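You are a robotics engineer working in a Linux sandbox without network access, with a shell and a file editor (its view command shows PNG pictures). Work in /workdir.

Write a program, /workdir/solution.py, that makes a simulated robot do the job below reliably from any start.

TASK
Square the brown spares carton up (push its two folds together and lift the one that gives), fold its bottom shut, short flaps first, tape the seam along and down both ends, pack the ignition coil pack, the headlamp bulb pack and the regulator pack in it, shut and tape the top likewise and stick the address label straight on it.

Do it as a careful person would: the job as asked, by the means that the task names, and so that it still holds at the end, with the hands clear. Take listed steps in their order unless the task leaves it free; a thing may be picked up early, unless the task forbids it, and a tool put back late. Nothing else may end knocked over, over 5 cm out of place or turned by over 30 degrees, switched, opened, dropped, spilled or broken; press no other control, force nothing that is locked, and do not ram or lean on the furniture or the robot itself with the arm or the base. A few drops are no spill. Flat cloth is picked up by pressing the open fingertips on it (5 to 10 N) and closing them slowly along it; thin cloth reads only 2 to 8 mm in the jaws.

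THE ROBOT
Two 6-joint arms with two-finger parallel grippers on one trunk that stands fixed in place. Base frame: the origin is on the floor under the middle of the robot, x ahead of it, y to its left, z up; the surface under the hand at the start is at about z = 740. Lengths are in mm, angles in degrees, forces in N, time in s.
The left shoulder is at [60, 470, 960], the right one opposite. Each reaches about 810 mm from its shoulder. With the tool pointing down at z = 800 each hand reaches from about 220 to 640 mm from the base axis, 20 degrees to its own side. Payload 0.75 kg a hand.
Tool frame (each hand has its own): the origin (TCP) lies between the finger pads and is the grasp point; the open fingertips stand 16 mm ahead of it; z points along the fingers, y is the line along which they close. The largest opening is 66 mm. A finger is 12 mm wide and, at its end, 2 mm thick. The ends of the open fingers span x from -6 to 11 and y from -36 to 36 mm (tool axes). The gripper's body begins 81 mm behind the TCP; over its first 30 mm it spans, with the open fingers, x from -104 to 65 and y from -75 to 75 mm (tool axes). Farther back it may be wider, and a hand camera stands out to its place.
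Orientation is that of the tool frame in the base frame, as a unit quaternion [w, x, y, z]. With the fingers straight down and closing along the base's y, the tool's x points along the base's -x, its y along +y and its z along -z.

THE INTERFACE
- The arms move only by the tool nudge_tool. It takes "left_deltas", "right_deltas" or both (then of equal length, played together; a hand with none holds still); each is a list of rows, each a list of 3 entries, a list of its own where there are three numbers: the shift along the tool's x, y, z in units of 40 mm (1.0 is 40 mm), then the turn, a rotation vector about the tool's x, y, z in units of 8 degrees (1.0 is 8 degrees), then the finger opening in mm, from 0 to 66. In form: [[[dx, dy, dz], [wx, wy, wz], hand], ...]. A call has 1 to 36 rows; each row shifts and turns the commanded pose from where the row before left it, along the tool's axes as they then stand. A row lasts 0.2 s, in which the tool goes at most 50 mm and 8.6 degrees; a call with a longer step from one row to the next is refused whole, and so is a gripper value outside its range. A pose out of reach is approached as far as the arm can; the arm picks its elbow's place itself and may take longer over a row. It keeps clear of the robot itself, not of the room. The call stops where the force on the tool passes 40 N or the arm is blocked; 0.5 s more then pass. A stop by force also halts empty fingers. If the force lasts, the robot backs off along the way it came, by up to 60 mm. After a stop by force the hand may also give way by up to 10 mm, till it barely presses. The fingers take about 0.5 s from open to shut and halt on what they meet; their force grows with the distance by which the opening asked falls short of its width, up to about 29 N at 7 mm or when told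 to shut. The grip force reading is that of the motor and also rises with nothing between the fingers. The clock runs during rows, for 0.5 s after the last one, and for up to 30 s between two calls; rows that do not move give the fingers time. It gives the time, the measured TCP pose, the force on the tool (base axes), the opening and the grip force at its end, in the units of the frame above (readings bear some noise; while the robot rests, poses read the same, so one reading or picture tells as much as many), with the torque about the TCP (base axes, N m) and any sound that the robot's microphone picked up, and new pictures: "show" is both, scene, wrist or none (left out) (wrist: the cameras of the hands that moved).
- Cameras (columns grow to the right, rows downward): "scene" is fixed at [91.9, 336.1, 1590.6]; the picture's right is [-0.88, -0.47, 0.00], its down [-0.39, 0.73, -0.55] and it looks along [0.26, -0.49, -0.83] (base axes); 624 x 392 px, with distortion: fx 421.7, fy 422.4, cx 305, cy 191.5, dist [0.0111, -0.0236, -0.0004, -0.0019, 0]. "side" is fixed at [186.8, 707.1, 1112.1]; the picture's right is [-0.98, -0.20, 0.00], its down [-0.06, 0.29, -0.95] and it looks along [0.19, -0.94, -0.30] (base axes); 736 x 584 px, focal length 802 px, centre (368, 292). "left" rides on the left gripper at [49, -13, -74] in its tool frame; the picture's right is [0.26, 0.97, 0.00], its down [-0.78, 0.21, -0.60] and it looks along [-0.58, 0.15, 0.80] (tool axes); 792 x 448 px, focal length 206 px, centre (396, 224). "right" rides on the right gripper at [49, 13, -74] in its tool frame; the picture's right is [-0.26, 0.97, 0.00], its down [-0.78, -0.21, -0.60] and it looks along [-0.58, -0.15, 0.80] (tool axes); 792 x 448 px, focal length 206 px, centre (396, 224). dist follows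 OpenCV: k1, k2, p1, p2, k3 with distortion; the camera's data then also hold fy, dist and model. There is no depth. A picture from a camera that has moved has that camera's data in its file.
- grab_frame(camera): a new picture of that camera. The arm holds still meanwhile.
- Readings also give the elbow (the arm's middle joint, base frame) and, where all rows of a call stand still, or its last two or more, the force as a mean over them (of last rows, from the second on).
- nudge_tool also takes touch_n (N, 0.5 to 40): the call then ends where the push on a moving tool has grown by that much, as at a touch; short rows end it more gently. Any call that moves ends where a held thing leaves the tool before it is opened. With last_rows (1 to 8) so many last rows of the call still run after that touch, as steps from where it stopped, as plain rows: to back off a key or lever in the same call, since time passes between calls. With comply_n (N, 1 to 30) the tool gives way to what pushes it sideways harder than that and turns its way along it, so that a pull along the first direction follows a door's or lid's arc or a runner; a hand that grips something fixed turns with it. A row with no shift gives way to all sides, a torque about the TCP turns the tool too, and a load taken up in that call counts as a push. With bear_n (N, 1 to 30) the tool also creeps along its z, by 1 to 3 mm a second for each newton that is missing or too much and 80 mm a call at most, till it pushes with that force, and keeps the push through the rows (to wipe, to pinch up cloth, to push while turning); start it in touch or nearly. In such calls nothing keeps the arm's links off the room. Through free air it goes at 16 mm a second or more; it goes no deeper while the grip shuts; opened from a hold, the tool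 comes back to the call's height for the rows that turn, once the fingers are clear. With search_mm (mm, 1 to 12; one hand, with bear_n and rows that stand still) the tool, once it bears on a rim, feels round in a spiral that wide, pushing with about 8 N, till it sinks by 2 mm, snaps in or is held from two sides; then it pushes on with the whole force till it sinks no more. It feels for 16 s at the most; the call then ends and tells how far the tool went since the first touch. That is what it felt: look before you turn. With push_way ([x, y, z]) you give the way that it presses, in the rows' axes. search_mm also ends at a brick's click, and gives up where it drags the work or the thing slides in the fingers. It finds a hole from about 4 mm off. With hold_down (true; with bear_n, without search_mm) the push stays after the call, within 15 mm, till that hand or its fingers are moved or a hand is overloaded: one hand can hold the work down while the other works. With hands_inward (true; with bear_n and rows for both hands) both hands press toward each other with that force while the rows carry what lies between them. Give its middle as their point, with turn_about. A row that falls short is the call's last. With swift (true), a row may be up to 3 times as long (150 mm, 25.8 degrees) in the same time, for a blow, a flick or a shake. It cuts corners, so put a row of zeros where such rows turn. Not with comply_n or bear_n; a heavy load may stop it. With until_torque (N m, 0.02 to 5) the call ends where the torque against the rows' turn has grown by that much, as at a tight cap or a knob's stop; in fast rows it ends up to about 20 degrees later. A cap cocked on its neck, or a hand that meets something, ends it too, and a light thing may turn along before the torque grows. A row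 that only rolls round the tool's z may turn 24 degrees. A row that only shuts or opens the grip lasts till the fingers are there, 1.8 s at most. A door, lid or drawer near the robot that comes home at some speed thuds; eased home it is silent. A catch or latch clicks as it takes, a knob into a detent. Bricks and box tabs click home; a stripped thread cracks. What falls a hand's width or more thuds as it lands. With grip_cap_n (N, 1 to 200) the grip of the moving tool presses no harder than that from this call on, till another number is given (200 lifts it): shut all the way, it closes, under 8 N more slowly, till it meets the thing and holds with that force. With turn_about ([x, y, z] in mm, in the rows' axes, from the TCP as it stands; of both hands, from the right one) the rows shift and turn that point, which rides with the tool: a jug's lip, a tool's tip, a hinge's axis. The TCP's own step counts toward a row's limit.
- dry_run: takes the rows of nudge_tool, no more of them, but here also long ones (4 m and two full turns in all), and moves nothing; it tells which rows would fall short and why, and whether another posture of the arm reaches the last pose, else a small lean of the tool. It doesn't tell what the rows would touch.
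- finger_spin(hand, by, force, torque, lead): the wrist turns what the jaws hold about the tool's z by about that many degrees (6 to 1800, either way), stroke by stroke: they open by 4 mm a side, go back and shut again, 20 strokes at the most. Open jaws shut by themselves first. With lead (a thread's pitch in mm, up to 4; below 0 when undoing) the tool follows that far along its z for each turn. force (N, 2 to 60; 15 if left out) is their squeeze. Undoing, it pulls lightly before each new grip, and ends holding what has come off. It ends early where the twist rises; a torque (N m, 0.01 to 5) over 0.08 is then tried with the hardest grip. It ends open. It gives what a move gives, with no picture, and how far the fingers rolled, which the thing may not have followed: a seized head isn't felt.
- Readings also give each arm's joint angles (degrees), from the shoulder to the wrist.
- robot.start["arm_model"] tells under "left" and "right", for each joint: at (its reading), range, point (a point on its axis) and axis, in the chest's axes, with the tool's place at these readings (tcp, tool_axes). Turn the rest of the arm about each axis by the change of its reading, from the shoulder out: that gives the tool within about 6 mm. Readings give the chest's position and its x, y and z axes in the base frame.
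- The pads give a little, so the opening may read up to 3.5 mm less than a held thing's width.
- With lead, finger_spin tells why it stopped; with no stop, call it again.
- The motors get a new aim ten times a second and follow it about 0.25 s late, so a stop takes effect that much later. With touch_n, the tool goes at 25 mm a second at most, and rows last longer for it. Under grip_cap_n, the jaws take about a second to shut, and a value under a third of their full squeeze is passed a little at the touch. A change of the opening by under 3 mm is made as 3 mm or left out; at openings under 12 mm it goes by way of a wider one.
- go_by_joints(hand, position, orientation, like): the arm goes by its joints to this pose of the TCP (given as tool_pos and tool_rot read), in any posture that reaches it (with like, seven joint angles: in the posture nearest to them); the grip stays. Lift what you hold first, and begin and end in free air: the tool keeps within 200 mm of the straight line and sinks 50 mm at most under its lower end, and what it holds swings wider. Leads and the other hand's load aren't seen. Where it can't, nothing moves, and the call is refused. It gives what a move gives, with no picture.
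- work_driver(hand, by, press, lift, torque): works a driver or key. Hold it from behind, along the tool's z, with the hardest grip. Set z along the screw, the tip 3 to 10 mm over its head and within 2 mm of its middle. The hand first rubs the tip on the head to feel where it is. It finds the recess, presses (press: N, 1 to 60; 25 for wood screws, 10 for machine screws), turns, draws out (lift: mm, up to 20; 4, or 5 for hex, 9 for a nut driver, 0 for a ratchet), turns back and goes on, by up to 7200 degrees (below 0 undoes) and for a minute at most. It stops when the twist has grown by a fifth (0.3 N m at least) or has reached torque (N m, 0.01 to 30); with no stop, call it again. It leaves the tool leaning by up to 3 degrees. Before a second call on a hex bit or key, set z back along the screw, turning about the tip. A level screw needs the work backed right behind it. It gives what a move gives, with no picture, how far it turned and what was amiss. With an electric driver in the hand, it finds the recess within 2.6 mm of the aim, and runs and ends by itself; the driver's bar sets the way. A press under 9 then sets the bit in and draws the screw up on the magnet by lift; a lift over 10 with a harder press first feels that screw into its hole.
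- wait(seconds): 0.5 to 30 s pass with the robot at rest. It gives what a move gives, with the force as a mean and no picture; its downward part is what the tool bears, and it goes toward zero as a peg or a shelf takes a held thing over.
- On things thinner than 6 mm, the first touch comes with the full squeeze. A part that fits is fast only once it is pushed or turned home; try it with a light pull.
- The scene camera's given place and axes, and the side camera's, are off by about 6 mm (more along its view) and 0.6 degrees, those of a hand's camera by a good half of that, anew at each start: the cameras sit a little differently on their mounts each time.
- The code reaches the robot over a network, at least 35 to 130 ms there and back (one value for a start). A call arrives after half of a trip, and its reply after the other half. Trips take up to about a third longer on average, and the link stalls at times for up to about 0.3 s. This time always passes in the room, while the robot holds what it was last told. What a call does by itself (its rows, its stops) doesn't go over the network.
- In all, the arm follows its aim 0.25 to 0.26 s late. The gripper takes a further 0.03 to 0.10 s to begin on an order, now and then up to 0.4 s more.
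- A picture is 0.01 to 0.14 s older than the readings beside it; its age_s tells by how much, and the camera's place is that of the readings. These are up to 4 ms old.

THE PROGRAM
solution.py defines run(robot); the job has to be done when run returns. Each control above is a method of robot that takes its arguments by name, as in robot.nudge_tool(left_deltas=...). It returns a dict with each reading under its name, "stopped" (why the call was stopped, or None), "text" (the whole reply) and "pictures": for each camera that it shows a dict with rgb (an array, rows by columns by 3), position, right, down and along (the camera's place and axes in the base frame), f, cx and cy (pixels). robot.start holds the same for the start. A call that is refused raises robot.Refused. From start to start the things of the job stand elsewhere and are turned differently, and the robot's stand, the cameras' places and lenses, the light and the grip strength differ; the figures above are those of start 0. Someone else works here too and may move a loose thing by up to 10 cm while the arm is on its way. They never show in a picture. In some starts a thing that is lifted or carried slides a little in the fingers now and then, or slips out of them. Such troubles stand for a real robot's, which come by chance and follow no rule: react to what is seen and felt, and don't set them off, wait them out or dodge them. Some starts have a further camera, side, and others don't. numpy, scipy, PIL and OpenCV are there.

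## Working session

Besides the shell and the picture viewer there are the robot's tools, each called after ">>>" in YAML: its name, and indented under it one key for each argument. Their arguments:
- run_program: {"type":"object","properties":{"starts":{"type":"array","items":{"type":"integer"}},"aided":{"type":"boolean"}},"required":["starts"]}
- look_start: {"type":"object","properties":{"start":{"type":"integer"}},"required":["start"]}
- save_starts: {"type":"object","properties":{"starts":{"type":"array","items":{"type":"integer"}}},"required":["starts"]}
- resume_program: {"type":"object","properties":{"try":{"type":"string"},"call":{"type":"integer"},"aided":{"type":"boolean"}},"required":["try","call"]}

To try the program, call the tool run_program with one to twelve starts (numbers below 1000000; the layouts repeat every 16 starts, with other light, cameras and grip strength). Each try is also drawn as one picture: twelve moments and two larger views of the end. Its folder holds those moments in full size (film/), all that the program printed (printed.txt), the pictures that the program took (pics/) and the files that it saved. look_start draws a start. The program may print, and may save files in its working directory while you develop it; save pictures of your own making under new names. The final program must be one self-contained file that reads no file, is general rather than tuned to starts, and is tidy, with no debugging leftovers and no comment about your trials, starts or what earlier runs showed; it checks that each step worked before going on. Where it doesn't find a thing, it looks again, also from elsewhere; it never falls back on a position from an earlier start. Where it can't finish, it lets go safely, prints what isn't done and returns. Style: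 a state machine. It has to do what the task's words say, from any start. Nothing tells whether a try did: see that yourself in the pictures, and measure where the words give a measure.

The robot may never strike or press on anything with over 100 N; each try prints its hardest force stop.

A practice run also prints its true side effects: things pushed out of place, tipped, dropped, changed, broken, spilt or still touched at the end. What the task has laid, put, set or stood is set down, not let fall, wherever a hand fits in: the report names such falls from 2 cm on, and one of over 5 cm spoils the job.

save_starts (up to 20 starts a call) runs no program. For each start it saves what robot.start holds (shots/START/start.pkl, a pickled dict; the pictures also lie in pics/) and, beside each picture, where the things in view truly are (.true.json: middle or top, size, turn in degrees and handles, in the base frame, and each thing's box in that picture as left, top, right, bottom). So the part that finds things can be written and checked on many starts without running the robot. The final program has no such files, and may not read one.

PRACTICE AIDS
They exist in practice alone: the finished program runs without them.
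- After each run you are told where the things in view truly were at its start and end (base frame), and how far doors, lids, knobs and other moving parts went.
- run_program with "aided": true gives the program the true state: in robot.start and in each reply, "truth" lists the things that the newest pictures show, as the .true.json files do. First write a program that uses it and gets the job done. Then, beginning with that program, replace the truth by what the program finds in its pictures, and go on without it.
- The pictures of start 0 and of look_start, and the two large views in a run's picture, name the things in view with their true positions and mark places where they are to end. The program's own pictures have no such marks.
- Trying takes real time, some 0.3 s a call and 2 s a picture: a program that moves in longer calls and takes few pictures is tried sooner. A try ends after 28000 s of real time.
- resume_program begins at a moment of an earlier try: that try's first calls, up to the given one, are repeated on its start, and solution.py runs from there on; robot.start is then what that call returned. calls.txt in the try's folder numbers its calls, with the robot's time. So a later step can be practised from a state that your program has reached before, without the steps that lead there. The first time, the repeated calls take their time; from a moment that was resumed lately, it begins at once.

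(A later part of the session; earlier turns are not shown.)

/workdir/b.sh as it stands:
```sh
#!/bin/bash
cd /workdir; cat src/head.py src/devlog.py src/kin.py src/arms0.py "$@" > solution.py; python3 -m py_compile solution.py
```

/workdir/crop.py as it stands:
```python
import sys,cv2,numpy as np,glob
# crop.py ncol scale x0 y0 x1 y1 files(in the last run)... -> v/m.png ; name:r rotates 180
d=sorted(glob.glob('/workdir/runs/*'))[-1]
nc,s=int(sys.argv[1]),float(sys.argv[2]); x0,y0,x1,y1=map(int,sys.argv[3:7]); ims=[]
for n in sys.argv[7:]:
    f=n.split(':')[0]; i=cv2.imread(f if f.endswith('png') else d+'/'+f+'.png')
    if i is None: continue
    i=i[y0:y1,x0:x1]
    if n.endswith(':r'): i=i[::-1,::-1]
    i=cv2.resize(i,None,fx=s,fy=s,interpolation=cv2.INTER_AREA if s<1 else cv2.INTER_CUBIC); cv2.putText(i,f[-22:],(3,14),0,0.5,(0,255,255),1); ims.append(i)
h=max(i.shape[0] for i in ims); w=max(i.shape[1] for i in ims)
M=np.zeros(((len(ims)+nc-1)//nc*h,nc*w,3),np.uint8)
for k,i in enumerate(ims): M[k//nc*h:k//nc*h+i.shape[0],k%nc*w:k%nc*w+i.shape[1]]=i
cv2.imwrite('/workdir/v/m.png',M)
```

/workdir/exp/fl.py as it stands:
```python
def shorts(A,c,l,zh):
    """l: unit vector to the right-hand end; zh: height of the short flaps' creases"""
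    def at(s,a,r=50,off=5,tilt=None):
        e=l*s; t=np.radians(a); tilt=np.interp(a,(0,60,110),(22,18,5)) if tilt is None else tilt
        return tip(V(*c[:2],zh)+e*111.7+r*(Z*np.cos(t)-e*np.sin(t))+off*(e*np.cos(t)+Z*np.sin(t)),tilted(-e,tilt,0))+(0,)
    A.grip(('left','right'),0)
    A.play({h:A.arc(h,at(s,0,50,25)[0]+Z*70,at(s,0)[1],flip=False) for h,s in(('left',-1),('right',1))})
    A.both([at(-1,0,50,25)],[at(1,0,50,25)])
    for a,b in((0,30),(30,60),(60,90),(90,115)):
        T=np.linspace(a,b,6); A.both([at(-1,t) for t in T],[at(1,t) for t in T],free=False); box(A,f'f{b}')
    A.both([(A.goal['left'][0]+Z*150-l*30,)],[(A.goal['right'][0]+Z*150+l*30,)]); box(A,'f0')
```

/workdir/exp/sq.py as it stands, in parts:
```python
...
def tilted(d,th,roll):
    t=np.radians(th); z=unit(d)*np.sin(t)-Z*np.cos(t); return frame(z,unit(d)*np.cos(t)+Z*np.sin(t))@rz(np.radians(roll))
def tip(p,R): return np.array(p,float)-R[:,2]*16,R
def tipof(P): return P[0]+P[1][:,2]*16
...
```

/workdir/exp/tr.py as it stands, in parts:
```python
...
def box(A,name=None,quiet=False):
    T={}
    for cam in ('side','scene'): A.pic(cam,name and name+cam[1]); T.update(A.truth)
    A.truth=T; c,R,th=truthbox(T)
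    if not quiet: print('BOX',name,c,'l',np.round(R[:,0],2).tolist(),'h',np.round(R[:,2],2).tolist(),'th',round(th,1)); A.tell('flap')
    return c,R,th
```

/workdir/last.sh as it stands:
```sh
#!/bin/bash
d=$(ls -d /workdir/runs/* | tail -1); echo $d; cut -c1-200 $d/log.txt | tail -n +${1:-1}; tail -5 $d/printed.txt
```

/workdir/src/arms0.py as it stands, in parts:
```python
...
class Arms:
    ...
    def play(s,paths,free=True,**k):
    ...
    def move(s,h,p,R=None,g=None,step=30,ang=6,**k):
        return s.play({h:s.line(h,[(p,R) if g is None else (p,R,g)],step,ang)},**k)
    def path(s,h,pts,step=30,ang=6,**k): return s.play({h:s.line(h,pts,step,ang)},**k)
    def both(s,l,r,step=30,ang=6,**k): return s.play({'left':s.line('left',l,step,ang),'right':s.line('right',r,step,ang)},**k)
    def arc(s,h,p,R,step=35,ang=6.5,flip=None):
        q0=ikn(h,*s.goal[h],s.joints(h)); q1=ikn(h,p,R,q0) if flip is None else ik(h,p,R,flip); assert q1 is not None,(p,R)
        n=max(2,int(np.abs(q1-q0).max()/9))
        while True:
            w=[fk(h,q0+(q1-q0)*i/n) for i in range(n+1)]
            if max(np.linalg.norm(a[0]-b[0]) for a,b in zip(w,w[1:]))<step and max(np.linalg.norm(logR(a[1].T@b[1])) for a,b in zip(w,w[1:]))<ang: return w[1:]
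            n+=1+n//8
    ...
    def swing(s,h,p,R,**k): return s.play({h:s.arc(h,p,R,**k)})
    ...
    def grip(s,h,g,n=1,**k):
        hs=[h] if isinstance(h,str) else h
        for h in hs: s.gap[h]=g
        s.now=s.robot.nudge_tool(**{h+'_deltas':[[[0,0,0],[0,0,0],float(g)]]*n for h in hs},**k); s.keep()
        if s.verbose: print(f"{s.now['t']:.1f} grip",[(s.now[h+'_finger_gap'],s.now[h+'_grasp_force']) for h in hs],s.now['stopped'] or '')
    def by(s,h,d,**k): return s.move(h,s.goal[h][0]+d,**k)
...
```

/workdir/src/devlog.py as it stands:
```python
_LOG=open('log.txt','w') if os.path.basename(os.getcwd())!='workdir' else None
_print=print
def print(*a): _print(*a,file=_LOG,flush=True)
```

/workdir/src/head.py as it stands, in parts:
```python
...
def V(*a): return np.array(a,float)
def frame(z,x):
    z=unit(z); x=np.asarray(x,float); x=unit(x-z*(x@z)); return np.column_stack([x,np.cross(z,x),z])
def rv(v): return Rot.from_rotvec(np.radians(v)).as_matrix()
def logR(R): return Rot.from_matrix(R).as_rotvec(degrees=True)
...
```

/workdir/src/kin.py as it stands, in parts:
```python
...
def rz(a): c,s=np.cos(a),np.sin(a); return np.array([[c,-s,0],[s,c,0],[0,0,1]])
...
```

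```bash
cd /workdir && ./last.sh; python3 crop.py 3 1.3 170 30 450 280 bc f30c f60c f90c f115c f0c 2>/dev/null
```

```text
/workdir/runs/028_start0
resumed (np.float64(0.5000000000000924), '/workdir/runs/023_start0/states.pkl')
BOX a [ 386.2 -267.2  818.5] l [-0.02, -1.0, -0.0] h [1.0, -0.02, 0.0] th 84.2
   TRUTH back B:0; back T:0; front T:0; right B:-0; right T:-0
49.6 grip [(50.0, 0.0)] 
55.1 r 211 -269 1038 err 0 -4 2 est 3 2 -2 g 50.0 
56.7 r 225 -264 901 err -2 1 0 est 4 1 -1 g 50.0 
58.7 r 328 -264 895 err 2 2 0 est -5 -1 2 g 50.0 
61.8 grip [(4.0, 15.0)] 
BOX t1 [ 387.8 -266.9  818.2] l [-0.02, -1.0, 0.0] h [1.0, -0.02, 0.0] th 83.8
   TRUTH back B:-9; back T:0; front B:0; front T:1; left B:0; left T:0; right B:-0; right T:-0
67.4 r 450 -106 947 err 3 -5 -4 est 0 2 3 g 3.2 
BOX t2 [ 370.  -141.6  902.1] l [0.1, -0.88, 0.46] h [-0.13, -0.47, -0.87] th 73.2
   TRUTH back B:-2; back T:0; front B:0; left B:0; left T:0; right B:-0; right T:-0
69.4 r 453 -108 946 err 7 -6 22 est 0 5 -16 g 3.2 
BOX t3 [ 372.8 -142.5  902.8] l [0.09, -0.89, 0.45] h [-0.16, -0.46, -0.87] th 73.2
   TRUTH back B:1; back T:0; front B:0; left B:0; left T:0; right B:-0; right T:-0
70.5 grip [(30.0, 0.1)] 
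!! reach right 1 5 [ 446.8 -101.4  976. ] None
            ~~~~~~^^^^^
  File "solution.py", line 90, in aims
    if margin(n)<1: print('!! reach',h,j,len(path),w[0],n); raise RuntimeError('reach')
                                                            ^^^^^^^^^^^^^^^^^^^^^^^^^^^
RuntimeError: reach
```

View /workdir/v/m.png

```text
The path /workdir/v/m.png does not exist. Please provide a valid path.
```

```bash
cd /workdir && python3 crop.py 2 0.7 0 0 736 584 t1i t2i t2c t3c
```

```text
(no output)
```

View /workdir/v/m.png

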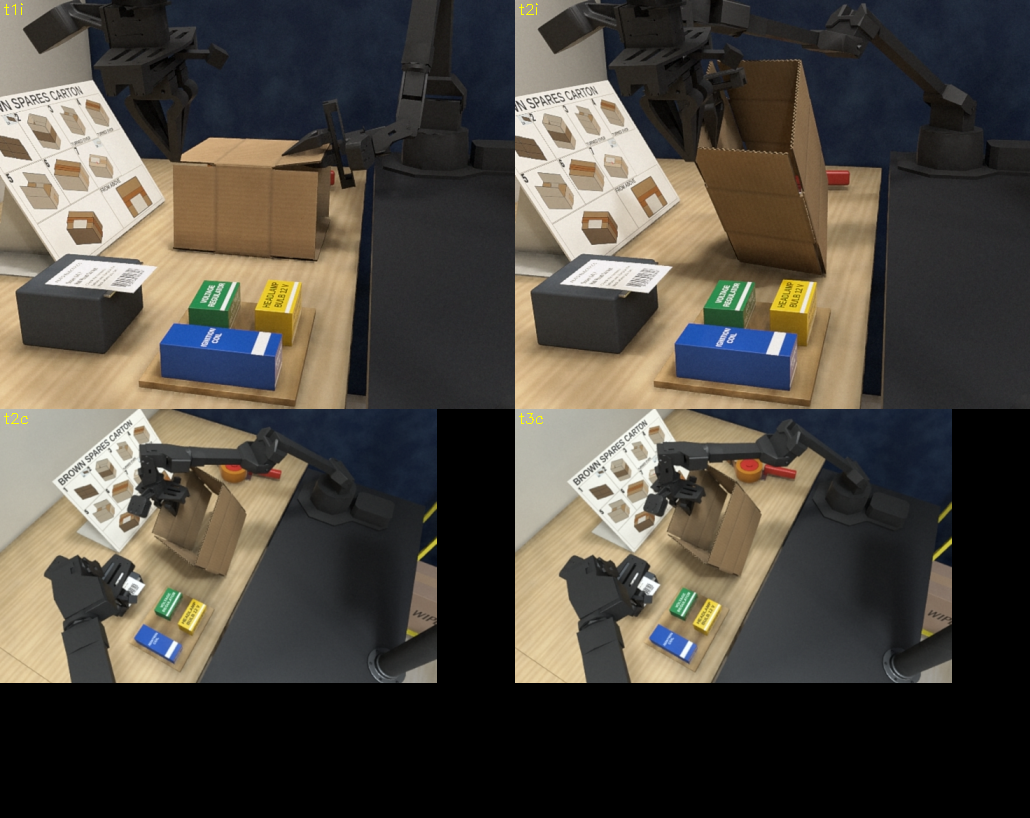

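```bash
cd /workdir && cat > exp/up.py <<'E'
def slerp(A,B,k): return A@rv(logR(A.T@B)*k)
def standpath(c,B,x,tilt=15,deep=-44,n=20):
    l,w,h=B.T; p=w*76.8+h*deep; out=[]
    for k in np.linspace(0,1,n):
        T=rv(np.cross(Z,h)*90*k); Bk=T@B; t=np.radians(tilt*(1-k))
        m=c+h*(x-c[0])*k; m[2]=740+126*abs(Bk[2,2])+78.5*abs(Bk[2,1])+4*np.sin(np.pi*k)
        out.append(tip(m+T@p,T@frame(h*np.cos(t)-w*np.sin(t),l)))
    return out
def stand(A,c,B,x):
    h='right'; P=standpath(c,B,x); p,R=P[0]
    A.grip(h,50); A.swing(h,p-R[:,2]*120+Z*110,R,flip=False); A.path(h,[(p-R[:,2]*110,),(p-B[:,2]*100+Z*6,)])
    A.move(h,p,step=15); A.grip(h,0,grip_cap_n=20)
    A.play({h:P},free=False)
def drag(A,c,goal,yaw,h='right'):
    p,R=A.goal[h]; out=[]
    for k in np.linspace(0,1,12)[1:]:
        T=rz(np.radians(yaw*k)); out.append((c+(goal-c)*[k,k,0]+T@(p-c),T@R))
    A.path(h,out,free=False)
E
cat > exp/e1.py <<'E'
def run(robot):
    A=Arms(robot); h='right'
    c,B,th=box(A,'a'); stand(A,c,B,350)
    c,B,th=box(A,'t1'); drag(A,c,V(345,-100,0),0); box(A,'t2')
    A.grip(h,30); A.by(h,Z*90-Y*30)
    c,B,th=box(A,'b'); shorts(A,c,B[:,0],c[2]+47)
E
./b.sh exp/sq.py exp/tr.py exp/up.py exp/fl.py exp/e1.py; rm v/m.png
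```

```text
(no output)
```

>>> resume_program:
  try: "023_start0"
  call: 37
  aided: true

```text
start 0: the program crashed; ended at 87 s after 29 calls; force stops 1, the hardest at 41 N; side effects: pk carton left bottom is still touched; pk carton back bottom is still touched; pk carton right bottom is still touched; pk carton front bottom is still touched; picture: runs/029_start0/film.png
truly, at the start (base frame, mm): brown spares carton middle [387.0, -150.0, 742.0], turned -90.0 degrees; ignition coil pack middle [332.0, 198.0, 770.0], turned -90.0 degrees; brown spares carton inside top [342.0, -150.0, 818.0], turned -90.0 degrees; headlamp bulb pack middle [287.0, 90.0, 771.0], turned -90.0 degrees; regulator pack middle [377.0, 90.0, 767.0], turned -90.0 degrees; address label middle [506.0, 120.0, 815.0], turned -90.0 degrees; small goods board middle [332.0, 130.0, 744.0], turned -90.0 degrees; label feeder middle [532.0, 120.0, 777.0], turned -90.0 degrees; brown spares carton left bottom flap middle [302.0, -115.0, 748.0], turned to 0.0 degrees (shut 90.0, open 0.0); brown spares carton front bottom flap middle [298.0, -150.0, 742.0], turned to 0.0 degrees (shut 90.0, open 0.0); brown spares carton left wall middle [387.0, -115.0, 748.0], turned to 2.0 degrees (shut 90.0, open 0.0); brown spares carton left top flap middle [472.0, -115.0, 748.0], turned to 0.0 degrees (shut 90.0, open 0.0); brown spares carton back bottom flap middle [298.0, -300.0, 751.0], turned to 0.0 degrees (shut 90.0, open 0.0); brown spares carton back wall middle [387.0, -300.0, 751.0], turned to 178.0 degrees (shut 90.0, open 0.0); brown spares carton front top flap middle [476.0, -150.0, 742.0], turned to 0.0 degrees (shut 90.0, open 0.0); brown spares carton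 back top flap middle [476.0, -300.0, 751.0], turned to 0.0 degrees (shut 90.0, open 0.0)
truly, at the end (base frame, mm): brown spares carton middle [323.0, -69.0, 866.0], turned -42.0 degrees; ignition coil pack middle [332.0, 198.0, 770.0], turned -90.0 degrees; brown spares carton inside top [375.0, -13.0, 911.0], turned -42.0 degrees; headlamp bulb pack middle [287.0, 90.0, 771.0], turned -90.0 degrees; regulator pack middle [371.0, 86.0, 767.0], turned -87.0 degrees; address label middle [506.0, 120.0, 815.0], turned -90.0 degrees; brown spares carton right bottom flap middle [476.0, -167.0, 951.0], turned to 5.1 degrees (shut 90.0, open 0.0); brown spares carton left bottom flap middle [313.0, -21.0, 951.0], turned to 3.8 degrees (shut 90.0, open 0.0); brown spares carton back bottom flap middle [468.0, -118.0, 955.0], turned to -3.8 degrees (shut 90.0, open 0.0); brown spares carton front bottom flap middle [322.0, -70.0, 955.0], turned to -2.5 degrees (shut 90.0, open 0.0); brown spares carton right wall middle [475.0, -171.0, 866.0], turned to 21.5 degrees (shut 90.0, open 0.0); brown spares carton left wall middle [314.0, -19.0, 866.0], turned to 21.5 degrees (shut 90.0, open 0.0); brown spares carton back wall middle [466.0, -120.0, 866.0], turned to 158.5 degrees (shut 90.0, open 0.0); brown spares carton right top flap middle [475.0, -170.0, 782.0], turned to 0.1 degrees (shut 90.0, open 0.0); brown spares carton left top flap middle [314.0, -19.0, 782.0], turned to 0.6 degrees (shut 90.0, open 0.0); brown spares carton back top flap middle [466.0, -120.0, 778.0], turned to -0.3 degrees (shut 90.0, open 0.0)
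truly, parts that move: brown spares carton left bottom flap turns from 90 (shut) to 0 (open) degrees: 0 at the start, 0 to 4.2 on the way, 3.8 at the end; brown spares carton front bottom flap turns from 90 (shut) to 0 (open) degrees: 0 at the start, -2.5 to 0.1 on the way, -2.5 at the end; brown spares carton left wall turns from 90 (shut) to 0 (open) degrees: 2 at the start, 2 to 84.2 on the way, 21.5 at the end; brown spares carton left top flap turns from 90 (shut) to 0 (open) degrees: 0 at the start, 0 to 0.6 on the way, 0.6 at the end; brown spares carton back bottom flap turns from 90 (shut) to 0 (open) degrees: 0 at the start, -8.6 to 0 on the way, -3.8 at the end; brown spares carton back wall turns from 90 (shut) to 0 (open) degrees: 178 at the start, 95.8 to 178 on the way, 158.5 at the end; brown spares carton front top flap turns from 90 (shut) to 0 (open) degrees: 0 at the start, 0 to 1.5 on the way, 1.5 at the end; brown spares carton back top flap turns from 90 (shut) to 0 (open) degrees: 0 at the start, -0.3 to 0.9 on the way, -0.3 at the end
Traceback (most recent call last):
  File "solution.py", line 274, in run
    c,B,th=box(A,'b'); shorts(A,c,B[:,0],c[2]+47)
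                       ~~~~~~^^^^^^^^^^^^^^^^^^^^
  File "solution.py", line 267, in shorts
    T=np.linspace(a,b,6); A.both([at(-1,t) for t in T],[at(1,t) for t in T],free=False); box(A,f'f{b}')
                          ~~~~~~^^^^^^^^^^^^^^^^^^^^^^^^^^^^^^^^^^^^^^^^^^^^^^^^^^^^^^^
  File "solution.py", line 141, in both
    def both(s,l,r,step=30,ang=6,**k): return s.play({'left':s.line('left',l,step,ang),'right':s.line('right',r,step,ang)},**k)
                                              ~~~~~~^^^^^^^^^^^^^^^^^^^^^^^^^^^^^^^^^^^^^^^^^^^^^^^^^^^^^^^^^^^^^^^^^^^^^^^^^^^
  File "solution.py", line 98, in play
    aims={h:s.aims(h,v) for h,v in paths.items()}
            ~~~~~~^^^^^
  File "solution.py", line 90, in aims
    if margin(n)<1: print('!! reach',h,j,len(path),w[0],n); raise RuntimeError('reach')
                                                            ^^^^^^^^^^^^^^^^^^^^^^^^^^^
RuntimeError: reach
```

```bash
cd /workdir && ./last.sh; python3 crop.py 3 1.3 170 30 450 280 bc f30c f60c f90c f115c f0c 2>/dev/null
```

```text
/workdir/runs/029_start0
resumed (np.float64(0.5000000000000924), '/workdir/runs/023_start0/states.pkl')
BOX a [ 386.2 -267.2  818.5] l [-0.02, -1.0, -0.0] h [1.0, -0.02, 0.0] th 84.2
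   TRUTH back B:0; back T:0; front T:0; right B:-0; right T:-0
49.6 grip [(50.0, 0.0)] 
55.1 r 211 -270 1043 err 0 -5 2 est 3 3 -2 g 50.0 
56.7 r 225 -263 905 err -2 2 0 est 5 0 -2 g 50.0 
58.7 r 328 -264 899 err 2 3 -1 est -4 -1 3 g 50.0 
61.3 grip [(3.8, 18.0)] 
66.2 r 456 -276 979 err 29 -8 53 est -2 7 -45 g 2.8 stopped in row 20 (right hand): the force on the tool passed its limit at 41 N (the readings are from after th
BOX t1 [ 404.5 -299.8  892.7] l [0.04, -1.0, 0.0] h [0.29, 0.01, -0.96] th 81.5
   TRUTH back B:-4; back T:0; front B:0; left B:0; left T:0; right B:-0; right T:0
69.1 r 395 -74 979 err -2 2 0 est 1 2 -2 g 2.8 
BOX t2 [346.6 -94.4 892. ] l [0.04, -1.0, -0.0] h [0.32, 0.01, -0.95] th 81.5
   TRUTH back B:-4; back T:0; front B:0; left B:0; left T:0; right B:-0; right T:0
70.2 grip [(29.8, 0.4)] 
71.7 r 394 -101 1067 err -3 5 -2 est 1 0 1 g 29.6 
BOX b [390.5 -96.6 866.2] l [-0.01, -1.0, -0.0] h [0.0, 0.0, -1.0] th 80.6
   TRUTH back B:-2; front B:0; left B:0; left T:1; right B:-0
73.4 grip [(0.0, 20.9), (0.0, 23.0)] 
79.8 l 390 43 1046 err -2 -3 -2 est 1 0 1 g 0.0 
79.8 r 390 -243 1051 err 1 -4 3 est 0 2 -4 g 0.0 
80.9 l 392 44 977 err 0 -2 -2 est 0 0 1 g 0.0 
80.9 r 390 -240 977 err 1 -1 -1 est -1 -1 0 g 0.0 
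82.7 l 393 3 972 err 2 3 -2 est -2 1 2 g 0.0 
82.7 r 393 -198 975 err 3 -5 1 est 0 2 -2 g 0.0 
BOX f30 [382.5 -94.3 866.3] l [0.49, -0.87, 0.0] h [0.0, -0.0, -1.0] th 51.5
   TRUTH back B:-2; back T:1; front B:-1; left B:4; left T:1; right B:4; right T:0
84.6 l 395 -17 957 err 4 4 -1 est -1 -1 0 g 0.0 
84.6 r 391 -177 960 err 1 -4 2 est 0 3 -3 g 0.0 
BOX f60 [391.5 -94.5 866.3] l [0.65, -0.76, -0.0] h [0.0, 0.0, -1.0] th 36.3
   TRUTH back B:-2; back T:0; front B:-1; left B:3; left T:1; right B:3; right T:0
86.5 l 394 -29 934 err 3 3 0 est 0 -2 0 g 0.0 
86.5 r 396 -167 938 err 6 -6 4 est 0 5 -5 g 0.0 
BOX f90 [394.5 -94.6 866.3] l [0.74, -0.67, 0.0] h [0.0, 0.0, -1.0] th 21.5
   TRUTH back B:-4; back T:-0; front B:-2; left B:4; left T:1; right B:5; right T:0
!! reach left 4 6 [391.1 -32.2 916.8] None
            ~~~~~~^^^^^
  File "solution.py", line 90, in aims
    if margin(n)<1: print('!! reach',h,j,len(path),w[0],n); raise RuntimeError('reach')
                                                            ^^^^^^^^^^^^^^^^^^^^^^^^^^^
RuntimeError: reach
```

View /workdir/v/m.png

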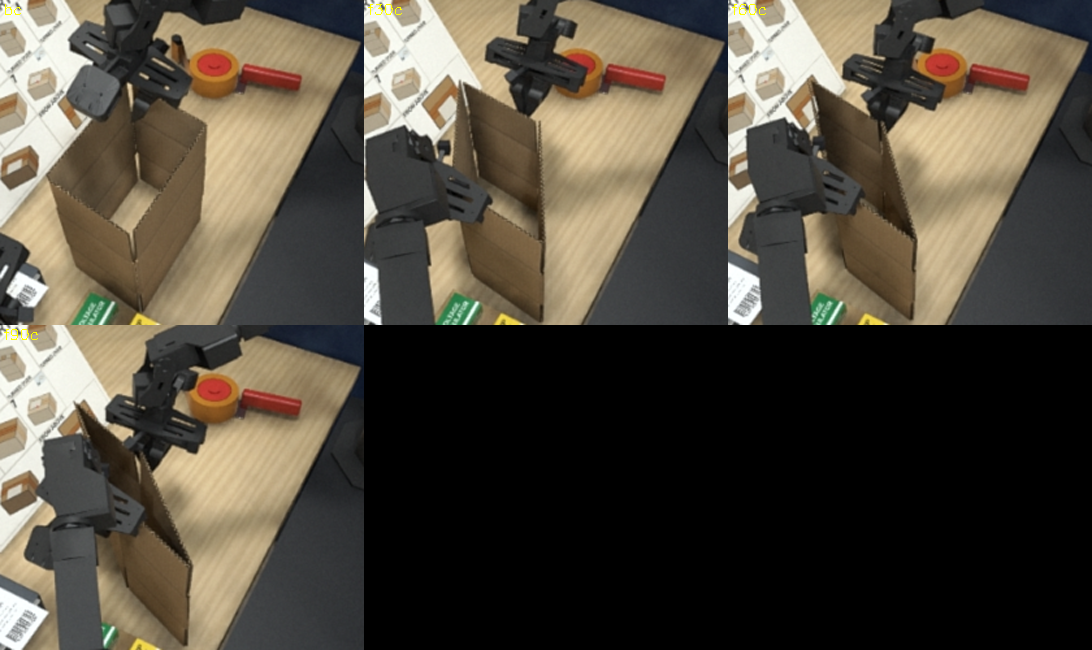

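```bash
cd /workdir
python3 - <<'E'
s=open('exp/up.py').read()
a=s.index('def standpath'); b=s.index('def stand(')
s=s[:a]+'''def standpath(c,B,x,tilt=15,deep=-44,n=20):
    l,w,h=B.T; p=w*155.3+h*(deep-126); e=c+h*126-w*78.5; out=[]
    for k in np.linspace(0,1,n):
        T=rv(np.cross(Z,h)*90*k); t=np.radians(tilt*np.interp(k,(.8,1),(1,.6)))
        out.append(tip(e+h*(x-78.5-e[0])*min(1,k*2.2)+Z*4*np.sin(np.pi*k)+T@p,T@frame(h*np.cos(t)-w*np.sin(t),l)))
    return out
'''+s[b:]
s=s.replace("out.append((c+(goal-c)*[k,k,0]+T@(p-c),T@R))","out.append(tip(c+(goal-c)*[k,k,0]+T@(tipof((p,R))-c),T@slerp(R,frame(-Z,R[:,0]),k)))")
open('exp/up.py','w').write(s)
s=open('exp/fl.py').read()
s=s.replace("tilt,0))+(0,)","tilt,0))+(66,)").replace("A.grip(('left','right'),0)","A.grip(('left','right'),66)").replace("(22,18,5)","(22,20,12)")
open('exp/fl.py','w').write(s)
E
sed -i 's/stand(A,c,B,350)/stand(A,c,B,430)/; s/V(345,-100,0)/V(350,-95,0)/' exp/e1.py
./b.sh exp/sq.py exp/tr.py exp/up.py exp/fl.py exp/e1.py; rm v/m.png
```

```text
(no output)
```

>>> resume_program:
  try: "023_start0"
  call: 37
  aided: true

```text
start 0: the program crashed; ended at 88 s after 32 calls; force stops 0; side effects: pk carton left bottom is still touched; pk carton right bottom is still touched; pk carton back bottom is still touched; picture: runs/030_start0/film.png
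truly, at the start (base frame, mm): brown spares carton middle [387.0, -150.0, 742.0], turned -90.0 degrees; ignition coil pack middle [332.0, 198.0, 770.0], turned -90.0 degrees; brown spares carton inside top [342.0, -150.0, 818.0], turned -90.0 degrees; headlamp bulb pack middle [287.0, 90.0, 771.0], turned -90.0 degrees; regulator pack middle [377.0, 90.0, 767.0], turned -90.0 degrees; address label middle [506.0, 120.0, 815.0], turned -90.0 degrees; small goods board middle [332.0, 130.0, 744.0], turned -90.0 degrees; label feeder middle [532.0, 120.0, 777.0], turned -90.0 degrees; brown spares carton left bottom flap middle [302.0, -115.0, 748.0], turned to 0.0 degrees (shut 90.0, open 0.0); brown spares carton front bottom flap middle [298.0, -150.0, 742.0], turned to 0.0 degrees (shut 90.0, open 0.0); brown spares carton left wall middle [387.0, -115.0, 748.0], turned to 2.0 degrees (shut 90.0, open 0.0); brown spares carton left top flap middle [472.0, -115.0, 748.0], turned to 0.0 degrees (shut 90.0, open 0.0); brown spares carton back bottom flap middle [298.0, -300.0, 751.0], turned to 0.0 degrees (shut 90.0, open 0.0); brown spares carton back wall middle [387.0, -300.0, 751.0], turned to 178.0 degrees (shut 90.0, open 0.0); brown spares carton front top flap middle [476.0, -150.0, 742.0], turned to 0.0 degrees (shut 90.0, open 0.0); brown spares carton back top flap middle [476.0, -300.0, 751.0], turned to 0.0 degrees (shut 90.0, open 0.0)
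truly, at the end (base frame, mm): brown spares carton middle [280.0, -119.0, 866.0], turned -85.0 degrees; ignition coil pack middle [332.0, 198.0, 770.0], turned -90.0 degrees; brown spares carton inside top [357.0, -113.0, 911.0], turned -85.0 degrees; headlamp bulb pack middle [287.0, 90.0, 771.0], turned -90.0 degrees; regulator pack middle [371.0, 86.0, 767.0], turned -87.0 degrees; address label middle [506.0, 120.0, 815.0], turned -90.0 degrees; brown spares carton left bottom flap middle [350.0, -42.0, 909.0], turned to 96.7 degrees (shut 90.0, open 0.0); brown spares carton right bottom flap middle [364.0, -192.0, 898.0], turned to 113.4 degrees (shut 90.0, open 0.0); brown spares carton right wall middle [366.0, -227.0, 866.0], turned to 87.9 degrees (shut 90.0, open 0.0); brown spares carton left wall middle [348.0, -4.0, 866.0], turned to 87.9 degrees (shut 90.0, open 0.0); brown spares carton back bottom flap middle [433.0, -112.0, 955.0], turned to 1.5 degrees (shut 90.0, open 0.0); brown spares carton front bottom flap middle [280.0, -119.0, 955.0], turned to 0.1 degrees (shut 90.0, open 0.0); brown spares carton back wall middle [434.0, -112.0, 866.0], turned to 92.1 degrees (shut 90.0, open 0.0); brown spares carton right top flap middle [366.0, -227.0, 782.0], turned to -0.0 degrees (shut 90.0, open 0.0); brown spares carton left top flap middle [348.0, -4.0, 782.0], turned to 0.0 degrees (shut 90.0, open 0.0); brown spares carton back top flap middle [434.0, -112.0, 778.0], turned to -0.1 degrees (shut 90.0, open 0.0)
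truly, parts that move: brown spares carton left bottom flap turns from 90 (shut) to 0 (open) degrees: 0 at the start, 0 to 96.7 on the way, 96.7 at the end; brown spares carton front bottom flap turns from 90 (shut) to 0 (open) degrees: 0 at the start, 0 to 0.1 on the way, 0.1 at the end; brown spares carton left wall turns from 90 (shut) to 0 (open) degrees: 2 at the start, 2 to 105.4 on the way, 87.9 at the end; brown spares carton left top flap turns from 90 (shut) to 0 (open) degrees: 0 at the start, 0 to 0 on the way, 0 at the end; brown spares carton back bottom flap turns from 90 (shut) to 0 (open) degrees: 0 at the start, -9.4 to 2.6 on the way, 1.5 at the end; brown spares carton back wall turns from 90 (shut) to 0 (open) degrees: 178 at the start, 74.6 to 178 on the way, 92.1 at the end; brown spares carton front top flap turns from 90 (shut) to 0 (open) degrees: 0 at the start, 0 to 3.9 on the way, 1.1 at the end; brown spares carton back top flap turns from 90 (shut) to 0 (open) degrees: 0 at the start, -6.6 to 1.1 on the way, -0.1 at the end
Traceback (most recent call last):
  File "solution.py", line 273, in run
    c,B,th=box(A,'b'); shorts(A,c,B[:,0],c[2]+47)
                       ~~~~~~^^^^^^^^^^^^^^^^^^^^
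  File "solution.py", line 267, in shorts
    A.both([(A.goal['left'][0]+Z*150-l*30,)],[(A.goal['right'][0]+Z*150+l*30,)]); box(A,'f0')
    ~~~~~~^^^^^^^^^^^^^^^^^^^^^^^^^^^^^^^^^^^^^^^^^^^^^^^^^^^^^^^^^^^^^^^^^^^^^^
  File "solution.py", line 141, in both
    def both(s,l,r,step=30,ang=6,**k): return s.play({'left':s.line('left',l,step,ang),'right':s.line('right',r,step,ang)},**k)
                                              ~~~~~~^^^^^^^^^^^^^^^^^^^^^^^^^^^^^^^^^^^^^^^^^^^^^^^^^^^^^^^^^^^^^^^^^^^^^^^^^^^
  File "solution.py", line 98, in play
    aims={h:s.aims(h,v) for h,v in paths.items()}
            ~~~~~~^^^^^
  File "solution.py", line 90, in aims
    if margin(n)<1: print('!! reach',h,j,len(path),w[0],n); raise RuntimeError('reach')
                                                            ^^^^^^^^^^^^^^^^^^^^^^^^^^^
RuntimeError: reach
```

```bash
cd /workdir && ./last.sh 8; python3 crop.py 3 1.3 170 30 450 280 bc f30c f60c f90c f115c f0c 2>/dev/null
```

```text
/workdir/runs/030_start0
61.2 grip [(3.8, 18.1)] 
65.8 r 514 -276 933 err 4 -7 7 est -1 2 -6 g 2.8 
BOX t1 [ 432.5 -302.1  876. ] l [0.04, -1.0, -0.0] h [-0.14, -0.01, -0.99] th 81.4
   TRUTH back B:1; back T:1; front B:0; left B:0; left T:0; right B:-0; right T:-0
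68.7 r 434 -66 934 err 10 -4 8 est 0 4 -7 g 2.8 
BOX t2 [ 364.7 -119.   866.3] l [0.03, -1.0, -0.0] h [-0.0, 0.0, -1.0] th 105.4
   TRUTH back B:3; back T:-1; front B:0; front T:2; left B:0; left T:0; right B:-0
69.7 grip [(29.2, 0.1)] 
71.1 r 423 -87 1006 err -1 5 -10 est 3 1 5 g 29.6 
BOX b [ 358.  -119.5  866.2] l [0.1, -1.0, -0.0] h [0.0, 0.0, -1.0] th 94.1
   TRUTH back B:1; back T:-1; front B:0; left B:0; left T:0; right B:-0
72.4 grip [(66.0, 0.1), (65.6, 0.1)] 
78.7 l 342 20 1046 err -2 -2 -3 est 0 2 2 g 66.0 
78.7 r 370 -262 1048 err -1 0 0 est 1 0 -1 g 65.6 
79.9 l 344 20 977 err 0 -2 -2 est 1 0 1 g 66.0 
79.9 r 372 -262 976 err 0 0 -2 est 0 -1 1 g 65.6 
81.8 l 358 -16 974 err 10 8 0 est -2 -3 0 g 66.0 
81.8 r 376 -228 974 err 9 -13 0 est -2 7 -3 g 65.6 
BOX f30 [ 358.3 -118.5  866.3] l [0.09, -1.0, -0.0] h [0.0, 0.0, -1.0] th 91.6
   TRUTH back B:1; back T:-0; front B:0; left B:25; left T:0; right B:20; right T:-0
83.6 l 360 -36 958 err 9 7 0 est -2 -2 -1 g 66.0 
83.6 r 373 -205 960 err 7 -9 3 est -2 6 -4 g 65.6 
BOX f60 [ 357.5 -116.5  866.3] l [0.09, -1.0, -0.0] h [0.0, 0.0, -1.0] th 89.8
   TRUTH back B:1; back T:-0; front B:0; left B:55; left T:0; right B:52; right T:-0
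85.7 l 360 -50 937 err 8 4 3 est -1 -3 -2 g 66.0 
85.7 r 371 -191 938 err 7 -6 5 est -2 4 -5 g 65.8 
BOX f90 [ 357.3 -115.5  866.3] l [0.08, -1.0, -0.0] h [0.0, 0.0, -1.0] th 87.9
   TRUTH back B:1; back T:0; front B:0; left B:82; left T:0; right B:88; right T:-0
87.7 l 360 -52 925 err 8 0 13 est -3 0 -6 g 66.0 
87.7 r 370 -188 921 err 6 -1 9 est 0 3 -9 g 65.8 
BOX f115 [ 357.  -115.5  866.3] l [0.08, -1.0, 0.0] h [0.0, 0.0, -1.0] th 87.9
   TRUTH back B:2; back T:-0; front B:0; left B:97; left T:0; right B:113; right T:-0
!! reach left 5 6 [ 348.7  -22.3 1062.4] None
            ~~~~~~^^^^^
  File "solution.py", line 90, in aims
    if margin(n)<1: print('!! reach',h,j,len(path),w[0],n); raise RuntimeError('reach')
                                                            ^^^^^^^^^^^^^^^^^^^^^^^^^^^
RuntimeError: reach
```

View /workdir/v/m.png

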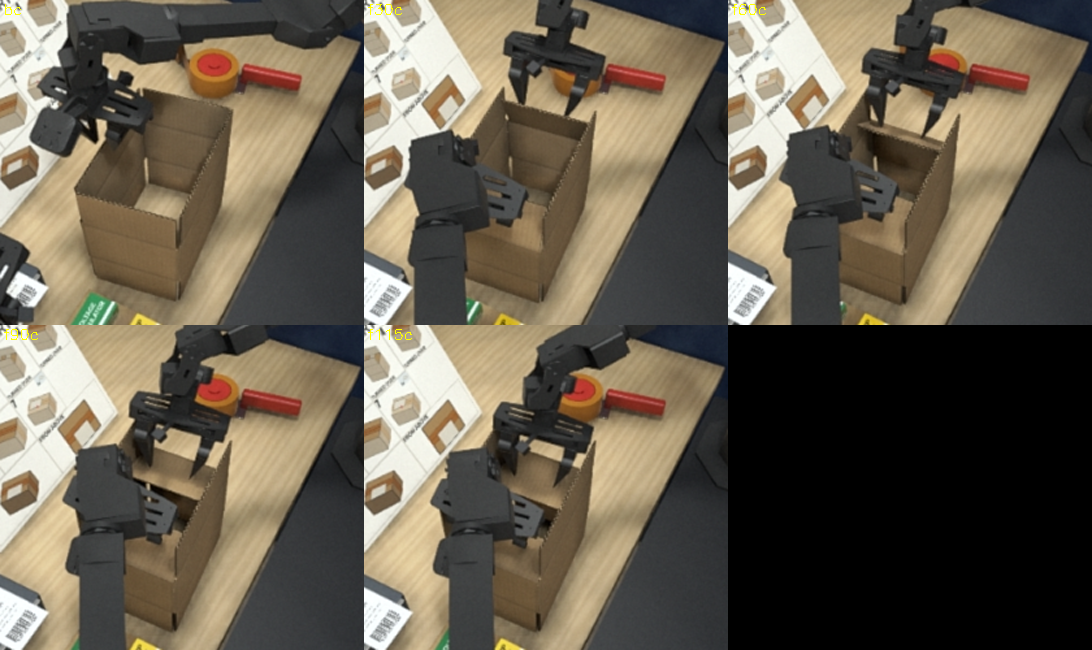

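```bash
cd /workdir
tail -2 runs/030_start0/calls.txt
cat >> exp/fl.py <<'E'
def spin(A,c,B,goal,yaw):
    h='right'; l,w,_=B.T; p,R=tip(c+w*76.8+Z*70,frame(-Z,l))
    A.swing(h,p+Z*85,R,flip=False); A.grip(h,40); A.move(h,p,step=15); A.grip(h,0,grip_cap_n=20)
    drag(A,c,goal,yaw); A.grip(h,30); A.by(h,Z*85)
def longs(A,c,w,zh,along=-40):
    """w: unit vector to the right-hand long wall"""
    l=np.cross(Z,w); m=V(*c[:2],zh)+l*along
    def at(s,a,r=52,off=5,F=None,tilt=None):
        e=w*s; t=np.radians(a); tilt=tilt or np.interp(a,(0,90),(50,55))
        return tip(m+e*76.8+r*(Z*np.cos(t)-e*np.sin(t))+off*(e*np.cos(t)+Z*np.sin(t)),tilted(-e,tilt,0))+(66,F)
    A.grip(('left','right'),66)
    A.play({h:A.arc(h,at(s,0,52,35)[0]+Z*60,at(s,0)[1],flip=False) for h,s in(('left',-1),('right',1))})
    A.both([at(-1,0,52,25)],[at(1,0,52,25)])
    def F(s,a): t=np.radians(a); return -(w*s*np.cos(t)+Z*np.sin(t))*min(5,a/4)
    for a,b in((0,45),(45,90)):
        T=np.linspace(a,b,8); A.both([at(-1,t,F=F(-1,t)) for t in T],[at(1,t,F=F(1,t)) for t in T],free=False); box(A,f'g{b}')
    A.both([at(-1,90,52,12,-Z*3,68),at(-1,90,90,12,-Z*3,68),at(-1,90,90,5,-Z*9,68)],[at(1,90,45)],step=6,free=False); box(A,'g1')
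    A.by('right',Z*100+w*60); box(A,'g2')
E
cat > exp/e1.py <<'E'
def run(robot):
    A=Arms(robot)
    A.both([(A.goal['left'][0]+Z*130+Y*70,None,None,O)],[(A.goal['right'][0]+Z*130-Y*50,None,None,O)])
    A.by('left',Y*150)
    c,B,th=box(A,'a'); spin(A,c,B,V(400,-110,0),-95)
    c,B,th=box(A,'b'); longs(A,c,B[:,1],c[2]+50.5)
E
./b.sh exp/sq.py exp/tr.py exp/up.py exp/fl.py exp/e1.py; rm v/m.png
```

```text
68 87.8 s grab_frame
69 87.8 s grab_frame
```

>>> resume_program:
  try: "030_start0"
  call: 69
  aided: true

```text
start 0: the program ran to its end; ended at 125 s after 28 calls; force stops 2, the hardest at 40 N; side effects: none; picture: runs/031_start0/film.png
truly, at the start (base frame, mm): brown spares carton middle [387.0, -150.0, 742.0], turned -90.0 degrees; ignition coil pack middle [332.0, 198.0, 770.0], turned -90.0 degrees; brown spares carton inside top [342.0, -150.0, 818.0], turned -90.0 degrees; headlamp bulb pack middle [287.0, 90.0, 771.0], turned -90.0 degrees; regulator pack middle [377.0, 90.0, 767.0], turned -90.0 degrees; address label middle [506.0, 120.0, 815.0], turned -90.0 degrees; small goods board middle [332.0, 130.0, 744.0], turned -90.0 degrees; label feeder middle [532.0, 120.0, 777.0], turned -90.0 degrees; brown spares carton left bottom flap middle [302.0, -115.0, 748.0], turned to 0.0 degrees (shut 90.0, open 0.0); brown spares carton front bottom flap middle [298.0, -150.0, 742.0], turned to 0.0 degrees (shut 90.0, open 0.0); brown spares carton left wall middle [387.0, -115.0, 748.0], turned to 2.0 degrees (shut 90.0, open 0.0); brown spares carton left top flap middle [472.0, -115.0, 748.0], turned to 0.0 degrees (shut 90.0, open 0.0); brown spares carton back bottom flap middle [298.0, -300.0, 751.0], turned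 to 0.0 degrees (shut 90.0, open 0.0); brown spares carton back wall middle [387.0, -300.0, 751.0], turned to 178.0 degrees (shut 90.0, open 0.0); brown spares carton front top flap middle [476.0, -150.0, 742.0], turned to 0.0 degrees (shut 90.0, open 0.0); brown spares carton back top flap middle [476.0, -300.0, 751.0], turned to 0.0 degrees (shut 90.0, open 0.0)
truly, at the end (base frame, mm): brown spares carton middle [407.0, -62.0, 866.0], turned -174.0 degrees; ignition coil pack middle [332.0, 198.0, 770.0], turned -90.0 degrees; brown spares carton inside top [415.0, -138.0, 911.0], turned -174.0 degrees; headlamp bulb pack middle [287.0, 90.0, 771.0], turned -90.0 degrees; regulator pack middle [371.0, 86.0, 767.0], turned -87.0 degrees; address label middle [506.0, 120.0, 815.0], turned -90.0 degrees; brown spares carton front bottom flap middle [407.0, -62.0, 955.0], turned to 1.2 degrees (shut 90.0, open 0.0); brown spares carton back bottom flap middle [419.0, -214.0, 955.0], turned to 1.5 degrees (shut 90.0, open 0.0); brown spares carton left bottom flap middle [495.0, -130.0, 938.0], turned to 49.8 degrees (shut 90.0, open 0.0); brown spares carton right bottom flap middle [334.0, -147.0, 933.0], turned to 58.3 degrees (shut 90.0, open 0.0); brown spares carton front top flap middle [407.0, -62.0, 778.0], turned to 1.2 degrees (shut 90.0, open 0.0); brown spares carton left wall middle [524.0, -128.0, 866.0], turned to 88.7 degrees (shut 90.0, open 0.0); brown spares carton right wall middle [302.0, -149.0, 866.0], turned to 88.7 degrees (shut 90.0, open 0.0); brown spares carton back wall middle [419.0, -215.0, 866.0], turned to 91.3 degrees (shut 90.0, open 0.0); brown spares carton left top flap middle [524.0, -128.0, 782.0], turned to 0.0 degrees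 (shut 90.0, open 0.0); brown spares carton right top flap middle [302.0, -149.0, 782.0], turned to -0.0 degrees (shut 90.0, open 0.0)
truly, parts that move: brown spares carton left bottom flap turns from 90 (shut) to 0 (open) degrees: 0 at the start, 0 to 96.7 on the way, 49.8 at the end; brown spares carton front bottom flap turns from 90 (shut) to 0 (open) degrees: 0 at the start, 0 to 4.4 on the way, 1.2 at the end; brown spares carton left wall turns from 90 (shut) to 0 (open) degrees: 2 at the start, 2 to 105.4 on the way, 88.7 at the end; brown spares carton left top flap turns from 90 (shut) to 0 (open) degrees: 0 at the start, 0 to 0 on the way, 0 at the end; brown spares carton back bottom flap turns from 90 (shut) to 0 (open) degrees: 0 at the start, -9.4 to 3.4 on the way, 1.5 at the end; brown spares carton back wall turns from 90 (shut) to 0 (open) degrees: 178 at the start, 74.6 to 178 on the way, 91.3 at the end; brown spares carton front top flap turns from 90 (shut) to 0 (open) degrees: 0 at the start, 0 to 3.9 on the way, 1.2 at the end; brown spares carton back top flap turns from 90 (shut) to 0 (open) degrees: 0 at the start, -6.6 to 2.1 on the way, 1.4 at the end
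```

```bash
cd /workdir && ./last.sh 2; python3 crop.py 3 1.3 170 30 450 280 ac bc g45c g90c g1c g2c 2>/dev/null
```

```text
/workdir/runs/031_start0
89.4 l 354 18 1036 err 2 0 -7 est -1 2 4 g 66.0 
89.4 r 362 -238 1042 err -3 -1 0 est 0 0 1 g 65.6 
90.9 l 352 166 1042 err 1 -1 0 est 0 1 0 g 66.0 
BOX a [ 349.5 -113.8  866.2] l [0.15, -0.99, 0.0] h [-0.0, -0.0, -1.0] th 92.0
   TRUTH back B:0; front B:0; front T:2; left B:50; right B:58; right T:-0
98.0 r 426 -102 1037 err 1 1 0 est 2 3 -1 g 65.6 
99.4 grip [(39.8, 0.1)] 
101.1 r 425 -100 950 err 0 2 -2 est 1 1 0 g 39.8 
103.4 grip [(2.8, 17.6)] 
108.3 r 405 -188 949 err 0 -1 -3 est -1 -1 4 g 2.8 
109.3 grip [(29.6, 0.0)] 
110.5 r 404 -187 1035 err -1 -1 -3 est -1 -1 3 g 29.6 
BOX b [ 397.7 -112.   866.3] l [-0.99, -0.16, 0.0] h [-0.0, -0.0, -1.0] th 88.3
   TRUTH back B:1; back T:-0; front B:0; left B:50; left T:0; right B:58; right T:-0
111.5 grip [(66.0, 0.0), (65.6, 0.1)] 
115.3 l 339 6 1037 err 1 2 -2 est 0 -1 1 g 66.0 
115.3 r 377 -244 1040 err -1 -3 1 est 0 2 -3 g 65.6 
116.5 l 341 -6 981 err 1 0 2 est 1 -4 1 g 66.0 
116.5 r 378 -233 981 err 1 -2 1 est 1 3 -3 g 65.6 
119.3 l 368 -33 952 err 19 30 -14 est 7 -36 -6 g 66.0 stopped in row 11 (left hand): the force on the tool passed its limit at 40 N (the readings are from after the
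119.3 r 394 -222 954 err 26 -48 -13 est 4 44 -10 g 65.6 stopped in row 11 (left hand): the force on the tool passed its limit at 40 N (the readings are from after the
BOX g45 [ 396.5 -119.5  869. ] l [-0.98, -0.18, 0.0] h [-0.01, 0.03, -1.0] th 90.2
   TRUTH back B:3; back T:2; front B:4; front T:1; left B:50; right B:58; right T:-0
120.9 l 374 -34 955 err 22 47 24 est 31 -100 -23 g 66.0 stopped in row 5 (left hand): the force on the tool passed its limit at 40 N (the readings are from after the 
120.9 r 399 -224 958 err 35 -68 27 est 24 80 -30 g 65.6 stopped in row 5 (left hand): the force on the tool passed its limit at 40 N (the readings are from after the 
BOX g90 [ 398.5 -122.6  868.9] l [-0.99, -0.16, -0.0] h [-0.0, 0.03, -1.0] th 90.0
   TRUTH back B:3; back T:2; front B:4; front T:1; left B:50; right B:58; right T:-0
123.6 l 397 -39 914 err 39 78 -14 est 81 -170 -56 g 66.0 stopped in row 10 (right hand): the arm was blocked (hand on something outside); the commanded pose is now the
123.6 r 413 -239 934 err 47 -77 3 est 13 69 -23 g 65.6 stopped in row 10 (right hand): the arm was blocked (hand on something outside); the commanded pose is now the
BOX g1 [ 413.  -138.5  866.3] l [-1.0, -0.1, 0.0] h [-0.0, 0.0, -1.0] th 88.7
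   TRUTH back B:2; back T:1; front B:1; front T:1; left B:50; right B:58; right T:-0
125.1 r 421 -299 1037 err -2 0 2 est 1 1 -1 g 65.6 
BOX g2 [ 413.  -138.5  866.3] l [-1.0, -0.1, 0.0] h [-0.0, 0.0, -1.0] th 88.7
   TRUTH back B:2; front B:1; front T:1; left B:50; left T:0; right B:58; right T:-0
```

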